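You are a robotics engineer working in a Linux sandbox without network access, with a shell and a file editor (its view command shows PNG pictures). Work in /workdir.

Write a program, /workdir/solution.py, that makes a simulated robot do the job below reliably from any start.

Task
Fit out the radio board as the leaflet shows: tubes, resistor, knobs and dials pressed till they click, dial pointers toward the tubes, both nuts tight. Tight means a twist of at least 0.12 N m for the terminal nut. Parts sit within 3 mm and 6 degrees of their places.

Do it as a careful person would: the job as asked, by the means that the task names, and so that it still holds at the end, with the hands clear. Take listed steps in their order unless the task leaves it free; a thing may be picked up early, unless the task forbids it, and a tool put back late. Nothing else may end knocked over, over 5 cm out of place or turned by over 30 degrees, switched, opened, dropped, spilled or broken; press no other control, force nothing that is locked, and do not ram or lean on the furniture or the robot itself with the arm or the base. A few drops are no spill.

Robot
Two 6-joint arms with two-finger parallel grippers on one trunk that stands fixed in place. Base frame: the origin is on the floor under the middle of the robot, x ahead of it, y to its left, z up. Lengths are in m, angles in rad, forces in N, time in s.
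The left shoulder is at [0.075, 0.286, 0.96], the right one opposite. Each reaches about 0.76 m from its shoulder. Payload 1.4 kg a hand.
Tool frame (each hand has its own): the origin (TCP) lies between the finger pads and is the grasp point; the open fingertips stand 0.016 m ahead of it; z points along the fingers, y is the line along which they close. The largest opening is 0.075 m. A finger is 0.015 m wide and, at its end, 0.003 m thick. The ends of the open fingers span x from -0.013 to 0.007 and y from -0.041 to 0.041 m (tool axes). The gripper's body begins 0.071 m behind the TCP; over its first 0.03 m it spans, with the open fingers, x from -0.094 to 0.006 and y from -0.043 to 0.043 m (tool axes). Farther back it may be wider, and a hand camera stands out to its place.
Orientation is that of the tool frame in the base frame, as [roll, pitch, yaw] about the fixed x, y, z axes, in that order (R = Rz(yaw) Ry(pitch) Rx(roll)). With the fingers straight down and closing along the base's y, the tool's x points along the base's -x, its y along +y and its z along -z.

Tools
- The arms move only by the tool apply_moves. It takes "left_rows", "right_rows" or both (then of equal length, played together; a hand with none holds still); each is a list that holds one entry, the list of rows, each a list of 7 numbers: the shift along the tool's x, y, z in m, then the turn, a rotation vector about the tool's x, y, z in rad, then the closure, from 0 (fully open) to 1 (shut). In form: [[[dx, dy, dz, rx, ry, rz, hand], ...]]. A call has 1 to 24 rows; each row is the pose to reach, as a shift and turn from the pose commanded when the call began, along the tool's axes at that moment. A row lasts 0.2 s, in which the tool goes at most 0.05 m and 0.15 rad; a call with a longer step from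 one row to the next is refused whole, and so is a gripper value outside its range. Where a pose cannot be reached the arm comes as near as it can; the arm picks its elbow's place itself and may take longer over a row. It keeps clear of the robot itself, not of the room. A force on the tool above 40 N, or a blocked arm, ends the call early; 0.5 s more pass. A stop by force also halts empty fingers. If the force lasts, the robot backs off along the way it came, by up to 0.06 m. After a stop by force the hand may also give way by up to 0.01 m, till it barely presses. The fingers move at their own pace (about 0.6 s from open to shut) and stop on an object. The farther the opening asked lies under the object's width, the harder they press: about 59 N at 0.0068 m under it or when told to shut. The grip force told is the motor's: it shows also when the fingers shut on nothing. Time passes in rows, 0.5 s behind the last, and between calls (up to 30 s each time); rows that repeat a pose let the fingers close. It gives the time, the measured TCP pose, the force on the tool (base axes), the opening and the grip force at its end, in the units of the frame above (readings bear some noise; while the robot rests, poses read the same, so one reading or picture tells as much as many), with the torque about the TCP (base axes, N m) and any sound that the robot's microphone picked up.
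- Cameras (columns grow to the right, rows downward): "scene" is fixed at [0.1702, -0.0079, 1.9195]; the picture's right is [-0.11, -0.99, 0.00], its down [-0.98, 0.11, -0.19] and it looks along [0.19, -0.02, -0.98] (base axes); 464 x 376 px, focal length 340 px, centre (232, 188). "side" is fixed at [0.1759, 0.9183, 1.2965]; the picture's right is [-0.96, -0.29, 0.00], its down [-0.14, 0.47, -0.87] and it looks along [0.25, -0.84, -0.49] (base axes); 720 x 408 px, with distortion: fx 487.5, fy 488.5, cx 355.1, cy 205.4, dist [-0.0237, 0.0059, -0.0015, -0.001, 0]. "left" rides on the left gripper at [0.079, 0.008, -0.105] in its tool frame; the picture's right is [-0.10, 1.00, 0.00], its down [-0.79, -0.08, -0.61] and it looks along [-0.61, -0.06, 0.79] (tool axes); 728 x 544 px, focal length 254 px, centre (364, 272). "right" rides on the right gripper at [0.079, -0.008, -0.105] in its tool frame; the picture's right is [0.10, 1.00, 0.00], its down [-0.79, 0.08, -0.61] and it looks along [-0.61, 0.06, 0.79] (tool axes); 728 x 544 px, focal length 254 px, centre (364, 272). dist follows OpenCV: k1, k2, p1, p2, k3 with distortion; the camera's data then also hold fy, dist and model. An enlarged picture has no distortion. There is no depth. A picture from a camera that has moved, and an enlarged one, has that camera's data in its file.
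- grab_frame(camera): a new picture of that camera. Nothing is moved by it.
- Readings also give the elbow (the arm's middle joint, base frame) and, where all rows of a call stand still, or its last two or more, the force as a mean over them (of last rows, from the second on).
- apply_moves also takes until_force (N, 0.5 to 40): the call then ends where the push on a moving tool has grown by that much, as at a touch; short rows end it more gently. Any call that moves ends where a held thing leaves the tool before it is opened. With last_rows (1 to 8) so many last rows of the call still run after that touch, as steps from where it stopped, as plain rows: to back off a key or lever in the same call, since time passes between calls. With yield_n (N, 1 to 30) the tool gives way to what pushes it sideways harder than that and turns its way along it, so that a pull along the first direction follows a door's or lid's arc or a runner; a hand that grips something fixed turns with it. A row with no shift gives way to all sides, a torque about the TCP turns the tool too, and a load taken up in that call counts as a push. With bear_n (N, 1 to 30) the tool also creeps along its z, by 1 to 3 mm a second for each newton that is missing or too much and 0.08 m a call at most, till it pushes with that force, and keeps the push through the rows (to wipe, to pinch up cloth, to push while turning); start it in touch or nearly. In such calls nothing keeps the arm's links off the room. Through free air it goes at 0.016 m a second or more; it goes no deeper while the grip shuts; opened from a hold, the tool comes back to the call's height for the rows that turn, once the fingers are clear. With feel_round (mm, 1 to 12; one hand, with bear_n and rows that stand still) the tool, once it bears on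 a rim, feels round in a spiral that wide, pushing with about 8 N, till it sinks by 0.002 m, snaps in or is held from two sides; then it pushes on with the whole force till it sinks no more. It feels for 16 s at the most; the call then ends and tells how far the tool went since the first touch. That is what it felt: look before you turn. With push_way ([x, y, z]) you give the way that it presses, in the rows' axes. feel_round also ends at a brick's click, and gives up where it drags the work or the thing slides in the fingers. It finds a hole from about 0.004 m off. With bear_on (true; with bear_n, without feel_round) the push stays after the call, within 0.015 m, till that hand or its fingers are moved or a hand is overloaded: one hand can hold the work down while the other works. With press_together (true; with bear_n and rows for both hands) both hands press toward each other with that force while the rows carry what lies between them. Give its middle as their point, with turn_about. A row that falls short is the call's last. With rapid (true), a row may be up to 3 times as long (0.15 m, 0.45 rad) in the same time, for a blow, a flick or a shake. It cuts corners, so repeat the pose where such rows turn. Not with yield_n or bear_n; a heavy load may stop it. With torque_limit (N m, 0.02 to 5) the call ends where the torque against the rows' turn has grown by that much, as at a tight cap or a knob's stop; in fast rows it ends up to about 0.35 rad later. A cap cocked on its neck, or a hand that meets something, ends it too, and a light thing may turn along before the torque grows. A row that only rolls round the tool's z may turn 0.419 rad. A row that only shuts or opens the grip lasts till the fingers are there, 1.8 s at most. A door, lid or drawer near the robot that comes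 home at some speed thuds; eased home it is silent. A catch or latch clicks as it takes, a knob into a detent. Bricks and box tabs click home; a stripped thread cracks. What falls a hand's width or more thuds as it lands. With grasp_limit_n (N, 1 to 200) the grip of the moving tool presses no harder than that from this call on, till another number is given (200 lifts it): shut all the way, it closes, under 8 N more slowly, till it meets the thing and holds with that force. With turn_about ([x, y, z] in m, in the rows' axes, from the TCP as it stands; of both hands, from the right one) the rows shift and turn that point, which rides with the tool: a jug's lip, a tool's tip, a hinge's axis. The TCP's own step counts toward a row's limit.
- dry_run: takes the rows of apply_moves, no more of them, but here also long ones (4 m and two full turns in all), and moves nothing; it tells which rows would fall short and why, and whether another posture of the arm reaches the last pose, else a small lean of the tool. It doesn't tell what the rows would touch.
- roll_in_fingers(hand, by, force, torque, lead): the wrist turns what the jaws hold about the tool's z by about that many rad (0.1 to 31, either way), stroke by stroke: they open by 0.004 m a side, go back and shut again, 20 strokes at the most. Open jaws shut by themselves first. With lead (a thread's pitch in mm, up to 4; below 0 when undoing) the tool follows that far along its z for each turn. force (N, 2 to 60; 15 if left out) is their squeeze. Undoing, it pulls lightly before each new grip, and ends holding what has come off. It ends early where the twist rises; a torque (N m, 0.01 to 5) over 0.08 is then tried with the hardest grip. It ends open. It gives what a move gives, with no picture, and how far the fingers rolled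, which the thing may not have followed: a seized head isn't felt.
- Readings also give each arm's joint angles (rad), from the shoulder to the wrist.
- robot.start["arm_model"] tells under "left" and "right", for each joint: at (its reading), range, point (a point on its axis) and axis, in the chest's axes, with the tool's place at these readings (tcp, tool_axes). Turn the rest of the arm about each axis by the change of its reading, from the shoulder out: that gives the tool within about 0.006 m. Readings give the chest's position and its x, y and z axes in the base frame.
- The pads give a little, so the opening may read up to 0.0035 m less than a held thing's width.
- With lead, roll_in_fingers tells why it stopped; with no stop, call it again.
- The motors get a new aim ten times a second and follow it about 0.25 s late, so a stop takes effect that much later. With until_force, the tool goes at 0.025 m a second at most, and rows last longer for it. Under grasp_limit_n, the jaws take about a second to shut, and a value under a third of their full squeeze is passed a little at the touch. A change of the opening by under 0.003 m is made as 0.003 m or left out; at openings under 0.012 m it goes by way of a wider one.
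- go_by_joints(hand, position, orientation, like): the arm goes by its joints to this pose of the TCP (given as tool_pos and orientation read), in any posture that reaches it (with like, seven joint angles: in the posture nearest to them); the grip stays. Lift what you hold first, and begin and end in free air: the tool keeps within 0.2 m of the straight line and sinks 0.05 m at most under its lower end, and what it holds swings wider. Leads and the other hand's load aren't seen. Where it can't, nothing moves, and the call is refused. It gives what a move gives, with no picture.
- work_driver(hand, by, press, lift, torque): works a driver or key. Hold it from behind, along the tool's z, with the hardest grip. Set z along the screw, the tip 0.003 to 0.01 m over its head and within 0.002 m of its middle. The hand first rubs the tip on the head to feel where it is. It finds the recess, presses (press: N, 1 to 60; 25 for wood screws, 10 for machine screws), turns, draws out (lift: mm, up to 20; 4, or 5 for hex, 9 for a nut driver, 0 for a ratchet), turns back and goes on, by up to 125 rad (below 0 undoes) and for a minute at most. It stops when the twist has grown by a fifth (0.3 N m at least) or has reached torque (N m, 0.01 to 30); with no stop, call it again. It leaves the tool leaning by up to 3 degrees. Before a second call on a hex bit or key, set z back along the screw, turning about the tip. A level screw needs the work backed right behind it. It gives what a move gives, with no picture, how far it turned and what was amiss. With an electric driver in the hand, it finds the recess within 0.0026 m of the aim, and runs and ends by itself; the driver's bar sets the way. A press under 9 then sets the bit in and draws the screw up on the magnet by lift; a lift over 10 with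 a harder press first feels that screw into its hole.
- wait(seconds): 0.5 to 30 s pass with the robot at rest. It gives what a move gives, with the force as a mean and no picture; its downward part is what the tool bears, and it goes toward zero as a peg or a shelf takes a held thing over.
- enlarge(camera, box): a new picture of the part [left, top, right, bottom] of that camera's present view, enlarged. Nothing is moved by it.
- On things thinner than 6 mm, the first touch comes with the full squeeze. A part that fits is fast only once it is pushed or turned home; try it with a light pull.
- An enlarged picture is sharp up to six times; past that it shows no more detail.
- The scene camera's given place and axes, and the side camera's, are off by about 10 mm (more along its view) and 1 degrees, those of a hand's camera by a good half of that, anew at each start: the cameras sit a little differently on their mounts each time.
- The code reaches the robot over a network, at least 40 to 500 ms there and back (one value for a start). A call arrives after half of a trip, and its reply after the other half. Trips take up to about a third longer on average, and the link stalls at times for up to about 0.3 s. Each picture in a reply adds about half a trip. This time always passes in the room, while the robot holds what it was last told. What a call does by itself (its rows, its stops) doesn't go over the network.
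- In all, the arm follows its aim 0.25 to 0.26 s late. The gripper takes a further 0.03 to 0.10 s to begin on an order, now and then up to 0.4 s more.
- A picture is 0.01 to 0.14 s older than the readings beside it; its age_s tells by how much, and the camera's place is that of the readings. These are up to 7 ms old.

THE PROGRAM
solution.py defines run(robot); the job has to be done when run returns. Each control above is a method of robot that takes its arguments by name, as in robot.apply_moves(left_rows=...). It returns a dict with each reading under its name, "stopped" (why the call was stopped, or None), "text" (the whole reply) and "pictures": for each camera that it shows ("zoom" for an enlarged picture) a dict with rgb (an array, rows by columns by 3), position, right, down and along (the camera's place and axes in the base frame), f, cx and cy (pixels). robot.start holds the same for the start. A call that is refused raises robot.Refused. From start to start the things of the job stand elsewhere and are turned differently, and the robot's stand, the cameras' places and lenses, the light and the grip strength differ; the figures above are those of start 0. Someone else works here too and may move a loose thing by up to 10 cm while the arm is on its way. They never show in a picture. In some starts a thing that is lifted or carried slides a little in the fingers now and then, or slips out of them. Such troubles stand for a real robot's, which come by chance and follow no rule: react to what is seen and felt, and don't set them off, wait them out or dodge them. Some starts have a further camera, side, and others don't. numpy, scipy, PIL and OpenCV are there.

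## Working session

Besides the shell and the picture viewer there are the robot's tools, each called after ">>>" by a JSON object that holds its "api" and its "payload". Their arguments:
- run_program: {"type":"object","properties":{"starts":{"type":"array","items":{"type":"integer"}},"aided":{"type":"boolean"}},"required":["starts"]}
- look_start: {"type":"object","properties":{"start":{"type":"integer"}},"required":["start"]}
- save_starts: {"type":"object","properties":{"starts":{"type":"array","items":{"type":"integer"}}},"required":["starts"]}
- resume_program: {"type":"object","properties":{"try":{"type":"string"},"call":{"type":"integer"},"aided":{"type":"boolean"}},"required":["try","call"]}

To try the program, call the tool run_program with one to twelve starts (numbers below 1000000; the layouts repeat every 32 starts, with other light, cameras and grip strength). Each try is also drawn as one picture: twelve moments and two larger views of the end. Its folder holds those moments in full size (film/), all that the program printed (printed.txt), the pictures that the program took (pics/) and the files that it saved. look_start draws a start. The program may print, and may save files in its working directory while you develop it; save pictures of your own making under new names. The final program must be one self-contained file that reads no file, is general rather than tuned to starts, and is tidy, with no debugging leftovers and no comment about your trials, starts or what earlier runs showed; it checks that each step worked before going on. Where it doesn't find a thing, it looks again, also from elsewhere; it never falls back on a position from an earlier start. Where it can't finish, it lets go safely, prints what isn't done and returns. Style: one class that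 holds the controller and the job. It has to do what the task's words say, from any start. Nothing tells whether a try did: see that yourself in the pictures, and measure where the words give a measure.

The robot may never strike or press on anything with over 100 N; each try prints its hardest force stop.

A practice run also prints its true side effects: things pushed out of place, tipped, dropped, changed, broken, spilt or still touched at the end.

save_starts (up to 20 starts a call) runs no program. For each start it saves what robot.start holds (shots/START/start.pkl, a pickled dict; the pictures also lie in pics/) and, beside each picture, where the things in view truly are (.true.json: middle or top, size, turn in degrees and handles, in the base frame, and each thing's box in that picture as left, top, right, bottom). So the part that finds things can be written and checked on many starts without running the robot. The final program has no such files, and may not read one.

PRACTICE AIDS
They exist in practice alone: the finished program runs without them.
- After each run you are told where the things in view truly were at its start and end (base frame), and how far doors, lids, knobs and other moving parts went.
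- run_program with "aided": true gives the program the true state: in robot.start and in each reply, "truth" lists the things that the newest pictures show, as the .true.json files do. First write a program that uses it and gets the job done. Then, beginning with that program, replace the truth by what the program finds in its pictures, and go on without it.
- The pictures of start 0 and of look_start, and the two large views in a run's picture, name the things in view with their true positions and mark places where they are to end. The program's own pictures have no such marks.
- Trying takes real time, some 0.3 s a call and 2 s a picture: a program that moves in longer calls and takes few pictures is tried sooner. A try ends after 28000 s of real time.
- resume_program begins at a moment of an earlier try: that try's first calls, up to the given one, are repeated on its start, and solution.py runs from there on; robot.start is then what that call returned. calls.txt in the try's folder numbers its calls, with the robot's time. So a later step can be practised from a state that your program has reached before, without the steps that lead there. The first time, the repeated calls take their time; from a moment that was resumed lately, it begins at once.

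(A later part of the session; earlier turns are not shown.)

```bash
cd /workdir && wc -l src/*.py && cat src/a_head.py src/b_model.py
```

```text
   174 src/a_head.py
   589 src/b_model.py
   229 src/b_search.py
   233 src/c_control.py
   267 src/d_plan.py
   304 src/e_find.py
   295 src/f_handle.py
   198 src/g_job.py
  2289 total
"""Fit out the breadboard radio in the order of its leaflet.

Both arms calibrate themselves on the board's markings, find the loose parts
with the hand cameras and fit them one by one under visual control.
Poses are 4x4 matrices in the base frame and may come in batches.
"""
from contextlib import suppress
from types import SimpleNamespace

import cv2
import numpy as np
from scipy.optimize import least_squares
from scipy.spatial.transform import Rotation

MM = 1e-3
DEG = np.pi / 180
X, Y, Z = 0, 1, 2


def turn(axis, angle):
    """Pose turned about one coordinate axis."""
    angle = np.asarray(angle, float)
    pose = np.tile(np.eye(4), angle.shape + (1, 1))
    i, j = (axis + 1) % 3, (axis + 2) % 3
    pose[..., i, i] = pose[..., j, j] = np.cos(angle)
    pose[..., j, i] = np.sin(angle)
    pose[..., i, j] = -np.sin(angle)
    return pose


def shift(x=0.0, y=0.0, z=0.0):
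    """Pose moved along the coordinate axes."""
    offset = np.stack(np.broadcast_arrays(x, y, z), -1)
    pose = np.tile(np.eye(4), offset.shape[:-1] + (1, 1))
    pose[..., :3, 3] = offset
    return pose


def invert(pose):
    inverse = np.array(pose)
    inverse[..., :3, :3] = np.swapaxes(pose[..., :3, :3], -1, -2)
    inverse[..., :3, 3:] = -inverse[..., :3, :3] @ pose[..., :3, 3:]
    return inverse


def to_pose(step):
    """Pose from a shift followed by a rotation vector."""
    step = np.asarray(step, float)
    pose = shift(step[..., 0], step[..., 1], step[..., 2])
    pose[..., :3, :3] = Rotation.from_rotvec(step[..., 3:]).as_matrix()
    return pose


def to_step(pose):
    return np.concatenate([pose[..., :3, 3], Rotation.from_matrix(pose[..., :3, :3]).as_rotvec()], -1)


def carry(pose, points):
    """Points of a frame, seen from the frame that the pose is given in."""
    return points @ np.swapaxes(pose[..., :3, :3], -1, -2) + pose[..., None, :3, 3]


def length(vectors):
    return np.linalg.norm(vectors, axis=-1)


def unit(vectors):
    return vectors / (length(vectors)[..., None] + 1e-12)


def grid(*axes):
    """All combinations of the given values, as one flat array for each axis."""
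    return [values.ravel() for values in np.meshgrid(*axes, indexing="ij")]


def wrap(angle, period=2 * np.pi):
    return (angle + period / 2) % period - period / 2


def first_of(entry):
    return entry[0]


def is_upright(pose):
    return pose[2, 2] > 0.7


def heading_of(pose):
    return np.arctan2(pose[1, 0], pose[0, 0])


def pointing(heading, lean, roll=0.0):
    """Tool orientation: fingers down, leaning toward a heading, camera behind them."""
    return turn(Z, heading) @ turn(Y, np.pi - np.asarray(lean)) @ turn(Z, roll)


# The robot. Each joint is given by its axis and its offset from the joint before.
SIDE = {"left": 1, "right": -1}
OTHER = {"left": "right", "right": "left"}
JOINTS = ((Z, shift()), (Y, shift(0.02)), (Y, shift(z=0.264)),
          (Y, shift(-0.06, 0, 0.245)), (X, shift(z=0.074)), (Z, shift()))
FLANGE = shift(0.044, 0, 0.1663)
LOWEST = np.array([-2.5, -1.5, 0.36, -1.51, -1.51, -2.03])
HIGHEST = np.array([2.5, 2.0, 2.95, 1.51, 1.51, 2.03])
STIFFNESS = np.array([80.0, 80.0, 80.0, 10.0, 10.0, 10.0])
FRICTION_LAG = np.array([0.15, 0.4, 0.3, 0.25, 0.2, 0.2]) * DEG
JOINT_STEP = np.array([0.14, 0.14, 0.16, 0.25, 0.25, 0.3])
RUN_UP = np.array([0.7, 1.2, 1.0, 1.6, 1.6, 1.6]) * DEG
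MASSES = ((1, 1.47, (0, 0, 0.132)), (2, 0.98, (-0.03, 0, 0.122)), (3, 0.47, (0, 0, 0.037)),
          (4, 0.4, (0, 0, 0.03)), (5, 0.7, (0.009, 0, 0.086)))
MOUNT = {"left": to_pose([0.0794, 0.0077, -0.1045, -0.4964, -0.5473, 1.6020]),
         "right": to_pose([0.0791, -0.0077, -0.1040, -0.5332, -0.4845, 1.4156])}
OPENING = 0.075
FINGERTIP = (0, 0, 11 * MM)
FREE = (0, 0, 0)
PARKED = np.array([0, -0.29, 2.0, 1.44, 0, 0])
# Spread of an arm's errors: joint offsets, sag, foot pose and camera mount.
ARM_SPREAD = np.r_[0.01, 0.02, 0.02, 0.05, 0.05, 0.05, 1e-6, 0.001, 0.002, 0.006, 0.015, 1e-6,
                   [0.004] * 3, 0.015, 0.02, 0.002, [0.005] * 3, [0.008] * 3]
# Corners (x, z, thickness) of a finger and (x, y, z) of the gripper's body.
FINGER = np.array([(6, 16, 3), (-7, 16, 3), (6, -10, 8), (6, -45, 21), (6, -62, 21),
                   (-67, -36, 12), (-100, -52, 21), (-100, -62, 21)]) * MM
BODY = np.array(grid((-96, 7), (-46, 46), (-60, -90))).T * MM


def outward(hand, x, y):
    """Heading from an arm's foot to a place."""
    return np.arctan2(y - 0.3 * SIDE[hand], x - 0.06)


def chain(angles):
    """Frames of the six joints and of the tool, seen from the arm's foot."""
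    frames = [np.eye(4)]
    for k, (axis, offset) in enumerate(JOINTS):
        frames.append(frames[-1] @ offset @ turn(axis, angles[..., k]))
    return frames[1:] + [frames[-1] @ FLANGE]


def solve_chain(pose):
    """Joint angles, elbow up, for a tool pose seen from the arm's foot; NaN out of reach."""
    wrist = pose @ invert(FLANGE)
    swing = np.arctan2(wrist[..., 1, 3], wrist[..., 0, 3])
    wrist = turn(Z, -swing) @ wrist
    pitch = np.arctan2(wrist[..., 0, 2], wrist[..., 2, 2]) % (2 * np.pi)
    out = wrist[..., 0, 3] - 0.02 - 0.074 * np.sin(pitch)
    up = wrist[..., 2, 3] - 0.074 * np.cos(pitch)
    upper, fore = 0.264, np.hypot(0.06, 0.245)
    cosine = (out ** 2 + up ** 2 - upper ** 2 - fore ** 2) / (2 * upper * fore)
    bend = np.where(abs(cosine) < 1, np.arccos(np.clip(cosine, -1, 1)), np.nan)
    shoulder = np.arctan2(out, up) - np.arctan2(fore * np.sin(bend), upper + fore * cosine)
    elbow = bend + np.arctan2(0.06, 0.245)
    return np.stack([swing, shoulder, elbow, pitch - shoulder - elbow, -np.arcsin(np.clip(wrist[..., 1, 2], -1, 1)),
                     np.arctan2(wrist[..., 1, 0], wrist[..., 1, 1])], -1)


def joint_torques(frames, point, force, joints=6):
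    """Torques that a force at a point puts on the first joints."""
    torques = np.zeros(point.shape[:-1] + (6,))
    for k in range(joints):
        moment = np.cross(point - frames[k][..., :3, 3], force)
        torques[..., k] = (moment * frames[k][..., :3, JOINTS[k][0]]).sum(-1)
    return torques


def weight_torques(angles):
    frames = chain(angles)
    return sum(joint_torques(frames, (frames[k] @ np.r_[centre, 1])[..., :3], (0, 0, -9.81 * mass), k + 1)
               for k, mass, centre in MASSES)


def finger_corners(width):
    """Corners of both fingers in the tool frame."""
    x, z, thickness = np.vstack([FINGER, FINGER * (1, 1, 0)]).T
    return [np.c_[x, side * (width / 2 + thickness), z] for side in (-1, 1)]


# Colours are square roots of RGB. Shiny surfaces take any colour, so they have none.
BLACK, WHITE, CREAM = (0.25, 0.25, 0.25), (0.95, 0.92, 0.88), (0.9, 0.85, 0.72)
MAHOGANY = (0.55, 0.42, 0.38)
BRASS, AMBER, COPPER, YELLOW = (0.72, 0.58, 0.3), (0.82, 0.56, 0.25), (0.75, 0.45, 0.28), (0.95, 0.8, 0.3)
GREEN, RED, BLUE = (0.42, 0.65, 0.42), (0.8, 0.38, 0.36), (0.42, 0.52, 0.78)
SHINY = (np.nan,) * 3


def turned(*outline):
    """Solid of revolution from nodes (radius mm, height mm, colour up to the next node)."""
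    outline = outline if outline[0][1] == outline[1][1] else ((0, *outline[0][1:]), *outline)
    nodes = np.array([node[:2] for node in outline]) * MM
    return SimpleNamespace(nodes=nodes, colours=np.array([node[2] for node in outline[:-1]]),
                           radius=nodes[:, 0].max(), height=nodes[:, 1].max())


def outer_radius(solid, heights):
    rising = solid.nodes[:solid.nodes[:, 1].argmax() + 1]
    return np.interp(heights, rising[:, 1], rising[:, 0], left=0, right=0)


def is_hidden(solid, points, eye):
    sight = points[:, None] + unit(eye - points)[:, None] * np.geomspace(0.002, 0.08, 14)[:, None]
    return (length(sight[..., :2]) < outer_radius(solid, sight[..., 2]) - 0.3 * MM).any(1)


def solid_edges(solid, eye, backdrop, spacing=2 * MM):
    """Visible edges of a turned solid as rows of point, tangent and contrast (right minus left)."""
    nodes, colours = solid.nodes, solid.colours
    slopes = np.diff(nodes, axis=0)
    normals = unit(slopes[:, ::-1] * (1, -1))
    distance, bearing = np.hypot(eye[0], eye[1]), np.arctan2(eye[1], eye[0])
    rows = [np.zeros((0, 9))]
    for k in range(1, len(slopes)):
        radius, height = nodes[k]
        angle = np.linspace(0, 2 * np.pi, max(8, int(2 * np.pi * radius / spacing)), endpoint=False)
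        below, above = normals[k - 1:k + 1] @ [distance * np.cos(angle - bearing) - radius,
                                               np.full_like(angle, eye[2] - height)] > 0
        convex = slopes[k - 1, 0] * slopes[k, 1] > slopes[k - 1, 1] * slopes[k, 0]
        painted = not np.array_equal(colours[k - 1], colours[k], equal_nan=True)
        contrast = np.where(below[:, None], colours[k - 1], backdrop) - np.where(above[:, None], colours[k], backdrop)
        tangent = np.c_[-np.sin(angle), np.cos(angle), 0 * angle]
        ring = np.c_[radius * np.cos(angle), radius * np.sin(angle), height + 0 * angle, tangent, contrast]
        rows.append(ring[(below & above & painted) | ((below != above) & convex)])
    for k in np.flatnonzero(normals[:, 0] > 0.1):
        cosine = normals[k] @ (nodes[k] - (0, eye[2])) / (normals[k, 0] * distance + 1e-12)
        count = round(length(slopes[k]) / spacing)
        if abs(cosine) < 1 and count:
            radius, height = (nodes[k] + (np.arange(count)[:, None] + 0.5) / count * slopes[k]).T
            for side in (-1, 1):
                angle = bearing + side * np.arccos(cosine)
                out = np.array([np.cos(angle), np.sin(angle)])
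                shared = np.r_[side * unit(np.r_[slopes[k, 0] * out, slopes[k, 1]]), backdrop - colours[k]]
                rows.append(np.c_[radius[:, None] * out, height, np.tile(shared, (count, 1))])
    edges = np.vstack(rows)
    return edges[~is_hidden(solid, edges[:, :3], eye)]


def outline_edges(corners, contrast, count=3):
    """Edges of a flat mark whose corners (mm) run counter-clockwise; contrast is outside minus inside."""
    corners = np.array(corners, float) * MM
    sides = np.roll(corners, -1, 0) - corners
    return np.array([np.r_[corner + side * share, unit(side), contrast] for corner, side in zip(corners, sides)
                     for share in np.linspace(0, 1, count + 2)[1:-1] if length(side) > 2 * MM])


def carry_edges(pose, edges):
    return np.c_[carry(pose, edges[:, :3]), edges[:, 3:6] @ pose[:3, :3].T, edges[:, 6:]]


# The board. Its frame lies in the middle of its top, x along it, y toward the tubes.
TABLE = 0.74
BOARD_TOP = 0.0243
SOCKETS = [(x, 64) for x in (-140, -70, 0, 70, 140)]
COIL_PLACES = [(-105, 0), (0, 0), (105, 0)]
SHAFTS = [(-113, -70), (113, -70), (-50, -62), (50, -62)]
POSTS = [(-168, -4), (-168, -66)]
CLIPS = (159.7, -35.8)
SOCKET = turned((22.8, 0, BLACK), (22.8, 3.3, BLACK), (21.6, 4.5, BLACK), (18.7, 4.5, SHINY), (18.7, 19.7, CREAM),
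                (15.3, 19.7, BLACK), (15.3, 4, BLACK))
SHAFT = turned((8.3, 0, SHINY), (8.3, 2.6, WHITE), (7.8, 3.3, WHITE), (3, 3.3, BRASS), (3, 12.9, BRASS), (1.7, 14.4, BRASS),
               (0, 14.4, BRASS))
POST = turned((8.9, 0, BLACK), (8.9, 6.5, BLACK), (8, 7.5, BLACK), (2.8, 7.5, BRASS), (2.8, 17, BRASS), (1.9, 18.6, BRASS),
              (0, 18.6, BRASS))
COIL_BASE = {colour: turned((20.7, 0, CREAM), (20.8, 7.5, CREAM), (19.2, 9.7, CREAM), (18.2, 9.7, colour),
                            (13.5, 9.7, CREAM), (0, 9.7, CREAM)) for colour in (GREEN, RED, BLUE)}
PIN_HOLE = turned((4, 9.7, CREAM), (2.5, 9.7, BLACK), (0, 9.7, BLACK))
FIXTURES = ([(SOCKET, x, y) for x, y in SOCKETS] + [(SHAFT, x, y) for x, y in SHAFTS] + [(POST, x, y) for x, y in POSTS]
            + [(COIL_BASE[colour], x, y) for colour, (x, y) in zip((GREEN, RED, BLUE), COIL_PLACES)]
            + [(PIN_HOLE, x + pin, y) for x, y in COIL_PLACES for pin in (-8, 8)])
PRINT = np.subtract(MAHOGANY, WHITE)
POINTER_MARK = outline_edges([(0, 24.2, 0), (4, 32.8, 0), (-4, 32.8, 0)], PRINT)
TICK_MARK = outline_edges([(0.4, 26.5, 0), (0.4, 30, 0), (-0.4, 30, 0), (-0.4, 26.5, 0)], PRINT, 1)
MARKS = np.vstack([carry_edges(shift(x * MM, -62 * MM) @ turn(Z, 15 * DEG * k), TICK_MARK if k else POINTER_MARK)
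                   for x in (-50, 50) for k in range(-5, 6)])


def board_edges(eye):
    return np.vstack([MARKS] + [carry_edges(shift(x * MM, y * MM), solid_edges(
        solid, eye - (x * MM, y * MM, 0), MAHOGANY, 4 * MM)) for solid, x, y in FIXTURES])


def to_view(picture):
    """A picture's colours, its camera as told and a mask of the pixels that may be used."""
    pose = shift(*picture["position"])
    pose[:3, :3] = Rotation.from_matrix(np.array([picture[key] for key in ("right", "down", "along")]).T).as_matrix()
    clear = np.zeros(picture["rgb"].shape[:2], np.uint8)
    clear[3:-3, 3:-3] = 255
    return SimpleNamespace(pose=pose, focal=picture["f"], centre=np.array([picture["cx"], picture["cy"]]), clear=clear,
                           image=np.sqrt(picture["rgb"].astype(np.float32) / 255 + 0.01), smoothed={})


def project(view, points):
    """Picture coordinates of points; those behind the camera land far outside."""
    local = (points - view.pose[:3, 3]) @ view.pose[:3, :3]
    return local[..., :2] / np.maximum(local[..., 2:], 1e-4) * view.focal + view.centre - 0.5


def eye_in(view, pose):
    return (invert(pose) @ view.pose[:, 3])[:3]


def sample(image, pixels):
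    pixels = np.clip(pixels, -9, 9999).astype(np.float32)
    return cv2.remap(image, pixels[..., 0], pixels[..., 1], cv2.INTER_LINEAR)


def blur(image, sigma):
    return cv2.GaussianBlur(image, (0, 0), sigma)


def blurred(view, sigma):
    """The view's image, smoothed by about so many pixels."""
    level = round(2 * np.log2(max(sigma, 0.7)))
    if level not in view.smoothed:
        view.smoothed[level] = blur(view.image, 2 ** (level / 2))
    return view.smoothed[level]


def hide(view, points):
    """Mark what the hull of these points covers in the view as not to be used."""
    if ((points - view.pose[:3, 3]) @ view.pose[:3, 2]).min() > 0.005:
        hull = cv2.convexHull(np.clip(project(view, points), -2e4, 2e4).astype(np.int32))
        cv2.fillConvexPoly(view.clear, hull, 0)
        cv2.polylines(view.clear, [hull], True, 0, int(view.focal / 40))


def find_edges(view, edges, pose, reach):
    """Look across each edge for steps in colour; rows of gradient, noise, three offsets and their strengths."""
    rays = edges[:, :3] - eye_in(view, pose)
    across = unit(np.cross(rays, edges[:, 3:6]))
    middle = project(view, carry(pose, edges[:, :3]))
    stride = (project(view, carry(pose, edges[:, :3] + across * 1e-4)) - middle) * 1e4
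    usable = sample(view.clear, middle[None])[0] == 255 if len(edges) else np.zeros(0, bool)
    if not usable.any():
        return np.zeros((0, 13))
    edges, across, middle, stride = edges[usable], across[usable], middle[usable], stride[usable]
< truncated lines 344-513 >
...ls(width):
    x, z, radius = FINGER_BALLS.T
    return np.vstack([np.c_[x, side * (width / 2 + radius), z, radius] for side in (-1, 1)] + [HAND_BALLS])


def place_block(pose, item):
    return item[0] @ invert(pose), item[1], item[2]


def peg(x, y, radius, top, bottom=0):
    return block(shift(x * MM, y * MM), 0, 0, bottom * MM, top * MM, radius * MM)


CLIP_BLOCKS = [block(shift((CLIPS[0] + x) * MM, (CLIPS[1] + y) * MM), 2.9 * MM, half * MM, 0, top * MM)
               for x in (-17, 17) for y, half, top in ((-6.8, 1.4, 13.2), (6.8, 1.4, 13.2), (0, 8, 7.5))]
BOARD_BLOCKS = ([block(shift(), 0.19, 0.1, -BOARD_TOP, 0)] + CLIP_BLOCKS
                + [peg(x, y, 20, 20) for x, y in SOCKETS] + [peg(x, y, 21.5, 10) for x, y in COIL_PLACES]
                + [peg(x, y, 3, 14.5) for x, y in SHAFTS] + [peg(x, y, 3, 18.6) for x, y in POSTS]
                + [peg(x, y, 9, 7.5) for x, y in POSTS])


# The parts. Their frames lie in the middle of their feet, z along their axes.
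def kind(name, solid, bands, grip, looks, rests, tilts, extras=(), marks=np.zeros((0, 9)), period=0.0):
    """A kind of part, covered by bands and held by its grip band; each is radius, bottom and top in mm.

    Rests are the poses in which it is laid out. Tilts (degrees) are all at which it stays on a level top,
    each with how far off it may be let go. Extras are further solids with their x in mm.
    The period is the turn after which it looks the same.
    """
    balls = [(0, 0, height, radius) for radius, bottom, top in bands for height in
             np.linspace(bottom + min(radius, top - bottom) / 2, top - min(radius, top - bottom) / 2, 3)]
    return SimpleNamespace(name=name, solid=solid, extras=extras, marks=marks, period=period, grip=np.array(grip) * MM,
                           looks=looks, rests=rests, tilts=np.array(list(tilts.items())) * DEG,
                           blocks=[peg(0, 0, radius, top, bottom) for radius, bottom, top in bands],
                           balls=np.array(balls) * MM, height=bands[-1][2] * MM, radius=max(bands)[0] * MM)


def lying(middle, radius, tilt=90):
    """Rest pose of a part on its side, this far along its axis over the origin."""
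    return shift(z=radius * MM) @ turn(Y, tilt * DEG) @ shift(z=-middle * MM)


def laid(kind_of_part, tilt):
    """Pose of a part that touches a level top at this tilt, with its middle over the origin."""
    tilt = np.asarray(tilt, float)
    radius, height = np.vstack([kind_of_part.solid.nodes] + [solid.nodes + (abs(x) * MM, 0)
                                                             for solid, x in kind_of_part.extras]).T
    lowest = (height * np.cos(tilt)[..., None] - radius * abs(np.sin(tilt))[..., None]).min(-1)
    return shift(-kind_of_part.height / 2 * np.sin(tilt), 0, -lowest) @ turn(Y, tilt)


UPRIGHT, IN_RACK, ANY_GREY = shift(), shift(z=5 * MM), "dark grey pale"


def tube(name, colour, tints):
    return kind(name, turned((14.3, 0, BLACK), (15, 0.8, BLACK), (15, 25, BLACK), (14.2, 25, colour), (19.1, 55, colour),
                             (19.1, 71, colour), (12.5, 84.5, colour), (6, 88.7, colour), (0, 90, colour)),
                [(15, 0, 30), (19.2, 30, 90)], (19.1, 55, 71),
                [(8, "dark grey"), (18, "dark grey"), (40, tints), (58, tints), (76, tints)],
                [lying(45, 18.2, 86), UPRIGHT, IN_RACK], {86: 0, 0: 0})


def coil(name, colour):
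    return kind(name, turned((14.8, 8.5, BLACK), (14.8, 14.7, colour), (15.3, 15.3, colour), (15.3, 48.6, colour),
                             (14.8, 49.1, BLACK), (14.8, 54.8, BLACK), (13.4, 56.2, BLACK), (11.8, 56.2, colour),
                             (0, 56.2, colour)),
                [(10, 0, 9), (15, 9, 56)], (15, 20, 54), [(along, name.split()[0]) for along in (23, 32, 41)],
                [UPRIGHT, lying(32, 15)], {90: 0, 0: 0, 180: 0}, [(PIN, -8), (PIN, 8)], period=np.pi)


PIN = turned((1, 0, SHINY), (2, 1.8, SHINY), (2, 8.5, SHINY))
DIAL_MARKS = np.vstack([
    outline_edges([(0, 13, 24.3), (-4.7, -7.2, 24.3), (4.7, -7.2, 24.3)], np.subtract(BLACK, WHITE), 10),
    outline_edges([(0.6, 16, 6.8), (0.6, 23, 3.4), (-0.6, 23, 3.4), (-0.6, 16, 6.8)], np.subtract(BLACK, WHITE))])
# The kinds that are easiest to tell come first.
KINDS = {k.name: k for k in (
    coil("green coil", GREEN), coil("red coil", RED), coil("blue coil", BLUE), tube("amber tube", AMBER, "amber"),
    kind("can", turned((0, 0, BLACK), (22.5, 0, COPPER), (24.5, 0, COPPER), (24.3, 63.5, COPPER), (23.7, 65.3, COPPER),
                       (22, 66, COPPER), (0, 66, COPPER)), [(24.5, 0, 66)], (24.5, 15, 63),
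         [(8, "copper"), (30, "copper amber"), (60, "copper amber pale grey")], [UPRIGHT], {0: 15, 90: 15, 180: 0}),
    kind("dial", turned((24, 0, BLACK), (24, 2.5, BLACK), (14.7, 7, BLACK), (14.7, 21.5, BLACK), (14, 23.3, BLACK),
                        (12.2, 24, BLACK), (0, 24, BLACK)), [(24, 0, 4), (19, 0, 6), (14.7, 6, 24)], (15, 8, 22),
         [(9, "dark grey")], [UPRIGHT], {0: 48, 116: 12, 180: 0}, marks=DIAL_MARKS, period=2 * np.pi),
    tube("silvered tube", SHINY, ANY_GREY),
    kind("knob", turned((0, 0, BLACK), (3.2, 0, CREAM), (12.45, 0, CREAM), (12.4, 17, CREAM), (11.4, 18.8, CREAM),
                        (9.7, 19.5, CREAM), (0, 19.5, CREAM)), [(12.5, 0, 19.5)], (12.5, 2, 17.5),
         [(9, "pale grey"), (17, "pale grey")], [UPRIGHT], {0: 32, 90: 22, 180: 0}),
    kind("nut", turned((0, 0, BLACK), (3.3, 0, BRASS), (7.8, 0, BRASS), (7.8, 4.5, BRASS), (11.3, 4.5, BRASS),
                       (11.3, 12, BRASS), (10.6, 13, BRASS), (3.3, 13, BLACK), (0, 13, BLACK)), [(11.5, 0, 13)],
         (11.4, 4.5, 13), [(9, "yellow amber pale grey")], [UPRIGHT], {0: 25, 90: 20, 180: 0}),
    kind("resistor", turned((5, 0, SHINY), (5, 7.2, YELLOW), (5, 36.8, SHINY), (5, 44, SHINY), (0, 44, SHINY)),
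         [(5, 0, 44)], (5, 10, 34), [(3, ANY_GREY), (12, "yellow"), (22, "yellow"), (32, "yellow"), (41, ANY_GREY)],
         [lying(22, 5)], {90: 0}))}


def telling_edges(kind_of_part, eye):
    """Visible edges that tell how a part is spun about its axis; marks seen at a grazing angle do not."""
    marks = kind_of_part.marks[unit(eye - kind_of_part.marks[:, :3])[:, 2] > 0.22]
    edges = np.vstack([marks] + [carry_edges(shift(x * MM), solid_edges(
        solid, eye - (x * MM, 0, 0), np.array(SHINY), 0.75 * MM)) for solid, x in kind_of_part.extras])
    return edges[~is_hidden(kind_of_part.solid, edges[:, :3], eye)]


def part_edges(kind_of_part, eye):
    return np.vstack([solid_edges(kind_of_part.solid, eye, np.array(SHINY), 1.5 * MM), telling_edges(kind_of_part, eye)])


def find_spin(view, kind_of_part, pose):
    """By how much the spin at which a part's pins or marks show best beats any other, and the pose so spun."""
    spins = np.arange(-kind_of_part.period / 2, kind_of_part.period / 2, 3 * DEG)
    scores = np.zeros(len(spins))
    for k, spun in enumerate(pose @ turn(Z, spins)):
        found = find_edges(view, telling_edges(kind_of_part, eye_in(view, spun)), spun, 0.6 * MM)
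        near = np.exp(-0.5 * (found[:, 7:10] / (2 * found[:, 6:7])) ** 2)
        scores[k] = ((found[:, 10:] * near).max(1) - 0.2).sum()
    best = scores.argmax()
    apart = wrap(spins - spins[best], kind_of_part.period)
    weights = np.maximum(scores - 0.7 * scores[best], 0) * (abs(apart) < 10 * DEG)
    return (scores[best] - max(scores[abs(apart) > 25 * DEG].max(), 0),
            pose @ turn(Z, spins[best] + weights @ apart / (weights.sum() + 1e-9)))


END_FOR_END = shift(z=65 * MM) @ turn(X, np.pi)


def is_reversed(view, coil_kind, pose):
    """Tells whether a coil shows the other end than this pose has it: its top is coloured, its foot is all black."""
    eye, hue = eye_in(view, pose), np.log(coil_kind.solid.colours[-1]) - np.log(coil_kind.solid.colours[-1]).mean()
    top = eye[2] > 32 * MM
    radius, angle = grid((3, 13.3), np.arange(16) * np.pi / 8)
    face = np.c_[radius * np.cos(angle), radius * np.sin(angle), np.full_like(angle, 56 if top else 9)] * MM
    middle, rim = np.log(sample(view.image, project(view, carry(pose, face)).reshape(2, -1, 2)) + 1e-3) @ hue / (hue @ hue)
    tinted = np.median(middle) - np.percentile(rim, 25)
    return abs(unit(eye - face.mean(0))[2]) > 0.25 and (tinted < 0.12 if top else tinted > 0.42)


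# The flat face of a finger: rows (a, b, c) of a x + b z < c.
PAD = np.array([(1, 0, 5 * MM), (0, 1, 15 * MM), (0, -1, 8 * MM), (-1, 0, 12 * MM), (-0.65, 0.76, 15.5 * MM)])


def to_grasps(kind_of_part, values):
    """Tool poses in a part's frame that close across its axis, and how much of its grip band lies on the pads.

    Values run from 0 to 1: the height in the band, the heading, the lean and the place on the pad.
    """
    _, bottom, top = kind_of_part.grip
    height, heading, lean, x, z = np.moveaxis(values, -1, 0)
    grasps = (shift(z=bottom + height * (top - bottom)) @ pointing(2 * np.pi * heading, 5.4 * lean - 2.7)
              @ shift((6 - 10 * x) * MM, 0, (4 - 18 * z) * MM))
    band = carry(invert(grasps), np.linspace((0, 0, bottom), (0, 0, top), 24))
    return grasps, (band[..., ::2] @ PAD[:, :2].T < PAD[:, 2]).all(-1).mean(-1) * (top - bottom)


def to_touches(kind_of_part, pose, headings, leans, rolls):
    """Tool poses that lay a flat side of the shut fingertips on a part's far edge, and the way that side faces."""
    tools = pointing(headings, leans, rolls)
    across = np.c_[np.cos(rolls), -np.sin(rolls), 0 * rolls]
    facing = (tools[:, :3, :3] @ unit(across + abs(across[:, 1:2]) * (0, 0, 0.19))[..., None])[..., 0]
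    radius, height = np.repeat(kind_of_part.solid.nodes, 36, 0).T
    angle = np.arange(len(radius)) * 10 * DEG
    surface = carry(pose, np.c_[radius * np.cos(angle), radius * np.sin(angle), height])
    depth = facing @ surface.T
    weights = np.exp((depth.min(1, keepdims=True) - depth) / (0.2 * MM))
    spots = (tools[:, :3, :3] @ (across * (6 * MM, 4 * MM, 0) + FINGERTIP)[..., None])[..., 0]
    tools[:, :3, 3] = weights @ surface / weights.sum(1, keepdims=True) - spots
    return tools, facing


def jaws(kind_of_part, gap):
    """Opening that leaves this gap on each side of a part."""
    return min(2 * (kind_of_part.grip[0] + gap), OPENING)


def corners_of(kind_of_part, pose, margin=0.0):
    reach = kind_of_part.radius + margin
    return carry(pose, np.array(grid((-reach, reach), (-reach, reach), (-margin, kind_of_part.height + margin))).T)


def middle_of(kind_of_part, pose):
    return (pose @ (0, 0, kind_of_part.height / 2, 1))[..., :3]


def blocks_of(kind_of_part, pose):
    return [place_block(pose, item) for item in kind_of_part.blocks]


def square_round(point, half):
    return point + np.array(grid((-half, half), (-half, half), (0,))).T


def fit_part(view, kind_of_part, pose, information, reaches, slack=0.0):
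    fit = fit_edges([view], lambda eye: part_edges(kind_of_part, eye), pose, information, reaches, slack)
    fit.pose = settle_spin(kind_of_part, fit.pose, pose)
    return fit


def reframe(information, pose):
    """Information about moves in an outer frame, restated for moves of a frame at this pose in it."""
    rotation = pose[:3, :3]
    change = np.block([[rotation, np.cross(pose[:3, 3], rotation.T).T], [np.zeros((3, 3)), rotation]])
    return change.T @ information @ change


def resting(kind_of_part, pose, across, up, tilt, yaw):
    """Prior for a part on a level top, from spreads (mm, degrees) about its middle in the room's axes."""
    return reframe(certainty(across, across, up, tilt, tilt, yaw), shift(*-middle_of(kind_of_part, pose)) @ pose)


def block_points(item):
    """Points whose hull is a round obstacle."""
    inverse, half, radius = item
    angle, z = grid(np.arange(12) * np.pi / 6, (-half[2], half[2]))
    return carry(invert(inverse), np.c_[radius * np.cos(angle), radius * np.sin(angle), z])


def settle_spin(kind_of_part, pose, like):
    """The same pose, with a round part spun about its axis to be most like another."""
    return pose if kind_of_part.period else pose @ turn(Z, -heading_of(invert(like) @ pose))


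def place(name, x, y, z, entry, snaps=False, guided=True, sunk=2, above=0, pose=shift()):
    """Where a part belongs (mm); it meets its mount so much higher, and may have to start from farther above.

    It is sunk some way into the mount by sight. From there on most mounts guide their part:
    they bite below one height and have caught it for sure below another.
    """
    return SimpleNamespace(kind=KINDS[name], seat=shift(x * MM, y * MM, z * MM) @ pose, entry=entry * MM, snaps=snaps,
                           guided=guided, lowered=(entry - sunk) * MM, headroom=(max(entry, above) + 12) * MM,
                           biting=(entry - 1.3) * MM, caught=(entry - max(2.5, 0.32 * entry)) * MM)


ON_ITS_SIDE = turn(Y, np.pi / 2) @ shift(z=-KINDS["resistor"].height / 2)
PLACES = ([place("silvered tube", *SOCKETS[k], 5.7, 14, snaps=True) for k in (0, 1, 2, 4)]
          + [place("amber tube", *SOCKETS[3], 5.7, 14, snaps=True)]
          + [place(colour + " coil", *spot, 1.2, 8.7) for colour, spot in zip(("green", "red", "blue"), COIL_PLACES)]
          + [place("can", *COIL_PLACES[k], 0, 9.7, sunk=10, above=57) for k in (0, 2)]
          + [place("resistor", *CLIPS, 12.5, 5, snaps=True, guided=False, pose=ON_ITS_SIDE)]
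          + [place("nut", *spot, 13.2, 5.4) for spot in POSTS]
          + [place(name, *spot, 3.8, 10.6, snaps=True) for name, spot in zip(("knob", "knob", "dial", "dial"), SHAFTS)])
THREAD, PITCH, NOTCHES = 6 * MM, 1 * MM, 48
TWIST, AMPLE_TWIST = 0.12, 0.2
GAP, BACK_OFF, HOVER, LIFT = 6 * MM, 45 * MM, 6 * MM, 30 * MM
# Where a mount may truly lie from where it is seen, along and across the line of sight, and how likely that is.
AIMS = np.array(grid(np.linspace(-3, 3, 13), np.linspace(-1.5, 1.5, 7), (0,))).T * MM
CHANCES = np.exp(-0.5 * length(AIMS / (1.6 * MM, 0.7 * MM, 1)) ** 2)
# Pushes that follow each other until a part clicks; those from the sides free one that jams.
PUSHES = ((0, 0, -13), (0, 0, -19), (0, 0, -25), (4, 0, -25), (0, 4, -25), (-4, 0, -25), (0, -4, -25), (0, 0, -31))
TRUNK = [block(shift(-0.1, 0), 0.268, 0.5, 0, 0.893)] + [block(shift(0.06, y), 0, 0, 0, 1.04, 0.064) for y in (-0.3, 0.3)]
# Tool places (x, y to the arm's side, heading, lean) that overlook the table, and the part of the picture to take.
OUTLOOKS = ((0.28, 0.14, -0.3, 0), (0.45, 0.06, -0.45, 0.4), (0.53, 0.26, -0.1, 0.42), (0.48, 0.32, 0.7, 0.3),
            (0.45, 0.3, 0, 0.15), (0.33, 0.33, 0.9, 0.05), (0.3, 0.3, 0.1, -0.1))
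WIDE = (110, 0, 618, 380)


def centred(grasp):
    """The grasp once the fingers have drawn the part's axis into the plane between them."""
    held = invert(grasp)
    axis, foot = held[:3, 2], held[:3, 3]
    level = unit(axis * (1, 0, 1))
    middle = foot - axis * (foot @ axis)
    return invert(shift(*middle * (1, 0, 1)) @ to_pose(np.r_[0, 0, 0, np.cross(axis, level)]) @ shift(*-middle) @ held)
```

```bash
cd /workdir && sed -n 165,345p src/b_model.py
```

```text
    change = (profile[:, 4:] - profile[:, :-4]) * max(0.6 / profile.mean(), 1)
    expected = (change * unit(np.nan_to_num(edges[:, None, 6:]))).sum(-1)
    response = np.where(np.isnan(edges[:, 6:7]), length(change), expected)
    before, here, after = response[:, :-2], response[:, 1:-1], response[:, 2:]
    bend = np.minimum(before + after - 2 * here, -1e-9)
    offsets = offsets[:, 3:-3] + step[:, None] * np.clip(0.5 * (before - after) / bend, -1, 1)
    strength = np.maximum(here, 0) ** 2 * ((here >= before) & (here > after) & (abs(offsets) < 1.3 * reach[:, None]))
    strength = strength / (strength + 0.05 ** 2 + 0.15 * strength.sum(1, keepdims=True)) * 1.2
    best = np.arange(len(edges))[:, None], np.argsort(-strength, 1)[:, :3]
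    noise = np.hypot(np.hypot(0.15 * MM, 0.4 * pixel), 0.4 * step)
    return np.c_[across, np.cross(edges[:, :3], across), noise, offsets[best], strength[best]]


def fit_edges(views, edges_for, pose, information, reaches, slack=0.0):
    """Move a model onto its edges in the views, held near the first pose by the prior information.

    Many trial moves are refined side by side. Gives the best one's pose, the share
    of its edges that were found, their number, the number sought and what they tell.
    """
    first = pose
    for reach in np.multiply(reaches, MM):
        found = np.vstack([find_edges(view, edges_for(eye_in(view, pose)), pose, reach) for view in views])
        gradient, noise, offsets, strengths = found[:, :6], np.hypot(found[:, 6], slack), found[:, 7:10], found[:, 10:]
        products = (gradient[:, :, None] * gradient[:, None]).reshape(-1, 36)
        moved = to_step(invert(first) @ pose)
        spread = np.linalg.inv(information + gradient.T @ gradient / (len(found) + 1) / (0.3 * reach) ** 2)
        steps = TRIALS @ np.linalg.cholesky(spread).T
        for share in (0.4, 0.25, 0.15, 0.1, 0.1, 0.1):
            misses = (offsets - (steps @ gradient.T)[..., None]) / np.maximum(share * reach, 1.5 * noise)[:, None]
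            agreement = strengths / (1 + misses ** 2) ** 2
            weights = agreement / (2 * noise[:, None]) ** 2
            told = (weights.sum(-1) @ products).reshape(-1, 6, 6)
            pull = (weights * offsets).sum(-1) @ gradient - information @ moved
            steps = np.linalg.solve(told + information, pull[..., None])[..., 0]
        counts = (strengths * np.exp(-0.5 * misses ** 2)).max(-1).sum(-1)
        best = np.argmax(counts - 2 * (((moved + steps) @ information) * (moved + steps)).sum(-1))
        pose = pose @ to_pose(steps[best])
    return SimpleNamespace(pose=pose, share=counts[best] / max(len(found), 10), count=counts[best], sought=len(found),
                           information=told[best])


TRIALS = np.random.default_rng(0).normal(size=(24, 6)) * np.linspace(0, 1, 24)[:, None] ** 0.3


def certainty(*spreads):
    """Information matrix from the spreads of three shifts (mm) and three turns (degrees)."""
    return np.diag(1 / (np.array(spreads) * np.repeat([MM, DEG], 3)) ** 2)


# Maps of the table seen from above: rows run along x, columns along y.
CELL = 2.5 * MM
MAP_X, MAP_Y = np.meshgrid(np.arange(0.12, 0.88, CELL), np.arange(-0.72, 0.72, CELL), indexing="ij")
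MAP = np.stack([MAP_X, MAP_Y, np.full_like(MAP_X, TABLE)], -1)


def map_pixels(view, height):
    return project(view, MAP + (0, 0, height - TABLE))


def match(terms_at, yaws, allowed, count):
    """Scores and poses on the table, best first, at which maps are high at given offsets (map, x, y)."""
    best, turns = np.zeros(MAP_X.shape), np.zeros(MAP_X.shape)
    for yaw in yaws:
        terms = terms_at(yaw)
        offsets = np.round(carry(turn(Z, yaw), np.array([(x, y, 0) for _, x, y in terms])) / CELL).astype(int)
        score = sum(np.roll(term[0], -offset[:2], (0, 1)) for term, offset in zip(terms, offsets)) / len(terms)
        turns[score > best], best = yaw, np.maximum(best, score)
    best, matches = best * allowed, []
    for _ in range(count):
        at = np.unravel_index(best.argmax(), best.shape)
        matches.append((best[at], shift(*MAP[at]) @ turn(Z, turns[at])))
        best[length(MAP - MAP[at]) < 0.025] = 0
    return matches


def spot_board(view):
    """Likely board poses, best first: where dark sockets, pale coil bases and washers lie in their pattern."""
    grey = np.log(view.image.mean(-1))
    patterns = []
    for places, radius, height, sign in ((SOCKETS, 15, 14, -1), (COIL_PLACES, 20, 10, 1), (SHAFTS, 8, 3, 1)):
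        pixels = map_pixels(view, TABLE + BOARD_TOP + height * MM)
        above, cells = sample(grey, pixels), radius * MM / CELL
        blob = sign * (blur(above, 0.5 * cells) - blur(above, 1.1 * cells))
        slope = np.hypot(*np.gradient(blur(above, 0.8 * cells))) * cells
        evidence = np.clip((blob - slope) / 0.06, 0, 1) * (sample(view.clear, pixels) == 255)
        patterns += [(blur(cv2.dilate(evidence, np.ones((5, 5))), 1.5), x * MM, y * MM) for x, y in places]
    matches = []
    for yaw in np.arange(0, 360, 2) * DEG:
        score = 0
        for evidence, x, y in patterns:
            offset = np.round((turn(Z, yaw) @ (x, y, 0, 1))[:2] / CELL).astype(int)
            score = score + np.roll(evidence, -offset, (0, 1))
        at = np.unravel_index(score.argmax(), score.shape)
        matches.append((score[at], shift(MAP_X[at], MAP_Y[at], TABLE + BOARD_TOP) @ turn(Z, yaw)))
    return [pose for _, pose in sorted(matches, key=lambda match: -match[0])[:6]]


def search_board(view, guesses):
    """Fit the board from rough guesses, shaking them a little until one fit is convincing."""
    shakes = np.random.default_rng(0).normal(size=(8, 6)) * np.repeat([4 * MM, 2.5 * DEG], 3) * (1, 1, 2, 1, 1, 0.3)
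    best = None
    for shake in [np.zeros(6), *shakes]:
        for guess in guesses:
            fit = fit_edges([view], board_edges, guess @ to_pose(shake), certainty(15, 15, 15, 3, 3, 3),
                            (9, 7, 5, 4, 3, 2, 1.5, 1))
            if best is None or fit.count > best.count:
                best = fit
            if best.share > 0.48 and best.count > 60:
                return best
    return best if best.share > 0.38 and best.count > 60 else None


def tool_pose(hand, angles, errors):
    """True tool pose of an arm with these errors at these motor angles."""
    bent = angles + errors[:6] + errors[6:12] * weight_torques(angles)
    return foot_pose(hand, errors) @ chain(bent)[-1]


def foot_pose(hand, errors):
    return shift(0.06, 0.3 * SIDE[hand], 0.96) @ to_pose(errors[12:18])


def camera_mount(hand, errors):
    return MOUNT[hand] @ to_pose(errors[18:24])


NO_ERRORS = np.zeros(24)


def block(pose, half_x, half_y, bottom, top, radius=0.0):
    """Obstacle: an upright box in the pose's frame, widened by a radius; a cylinder where the box is thin."""
    return invert(pose @ shift(z=(bottom + top) / 2)), np.array([half_x, half_y, (top - bottom) / 2]), radius


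def distance_to(obstacles, points):
    """Distance from each point to the table or the nearest obstacle; those far from it are left out."""
    flat = points.reshape(-1, 3)
    columns, nearest = np.ascontiguousarray(flat.T, np.float32), flat[:, 2] - TABLE
    for inverse, half, radius in obstacles:
        centre = -inverse[:3, 3] @ inverse[:3, :3]
        reach = half @ abs(inverse[:3, :3]) + radius + 0.05
        near = np.flatnonzero(columns[2] < np.float32(centre[2] + reach[2]))
        for axis in (Y, X):
            near = near[abs(columns[axis, near] - centre[axis]) < reach[axis]]
        if len(near):
            x, y, z = abs(inverse[:3, :3] @ columns[:, near] + inverse[:3, 3:]) - half[:, None]
            side = np.hypot(np.maximum(x, 0), np.maximum(y, 0)) + np.minimum(np.maximum(x, y), 0) - radius
            outside = np.hypot(np.maximum(side, 0), np.maximum(z, 0))
            nearest[near] = np.minimum(nearest[near], outside + np.minimum(np.maximum(side, z), 0))
    return nearest.reshape(points.shape[:-1])


# Balls that cover a finger (x, z, radius) and the rest of the hand (x, y, z, radius).
FINGER_BALLS = np.array([
    (4.5, 14.5, 1.6), (-5.5, 14.5, 1.6), (4, 8, 2.2), (-12, 7, 2.2), (3, 0, 3), (-7, 0, 3), (-19, 0, 3), (2, -9, 4),
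    (-12, -11, 4), (-28, -9, 4), (1, -20, 5.5), (-19, -23, 6), (-38, -19, 5), (-1, -33, 8), (-30, -36, 8),
    (-52, -31, 6), (-4, -51, 11), (-25, -52, 11), (-48, -50, 11), (-70, -48, 10), (-91, -55, 10)]) * MM
HAND_BALLS = np.array(
    [(x, y, -75, 18) for x in (-80, -44, -8) for y in (-32, 0, 32)] + [(-44, 0, z, 34) for z in (-105, -135, -166)]
    + [(-84, 0, -100, 18), (0, 0, -113, 12), (28, 0, -114, 12), (56, 0, -115, 14), (88, 0, -117, 23)]) * MM
LINK_BALLS = {3: np.array([(0, 0, 0, 42), (-55, 0, 74, 38), (-55, 0, 35, 32)]) * MM,
              2: np.array([(-60, 0, 185, 34), (-60, 0, 125, 34)]) * MM}


def hand_balls(width):
    x, z, radius = FINGER_BALLS.T
    return np.vstack([np.c_[x, side * (width / 2 + radius), z, radius] for side in (-1, 1)] + [HAND_BALLS])


def place_block(pose, item):
    return item[0] @ invert(pose), item[1], item[2]


def peg(x, y, radius, top, bottom=0):
    return block(shift(x * MM, y * MM), 0, 0, bottom * MM, top * MM, radius * MM)


CLIP_BLOCKS = [block(shift((CLIPS[0] + x) * MM, (CLIPS[1] + y) * MM), 2.9 * MM, half * MM, 0, top * MM)
               for x in (-17, 17) for y, half, top in ((-6.8, 1.4, 13.2), (6.8, 1.4, 13.2), (0, 8, 7.5))]
BOARD_BLOCKS = ([block(shift(), 0.19, 0.1, -BOARD_TOP, 0)] + CLIP_BLOCKS
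                + [peg(x, y, 20, 20) for x, y in SOCKETS] + [peg(x, y, 21.5, 10) for x, y in COIL_PLACES]
```

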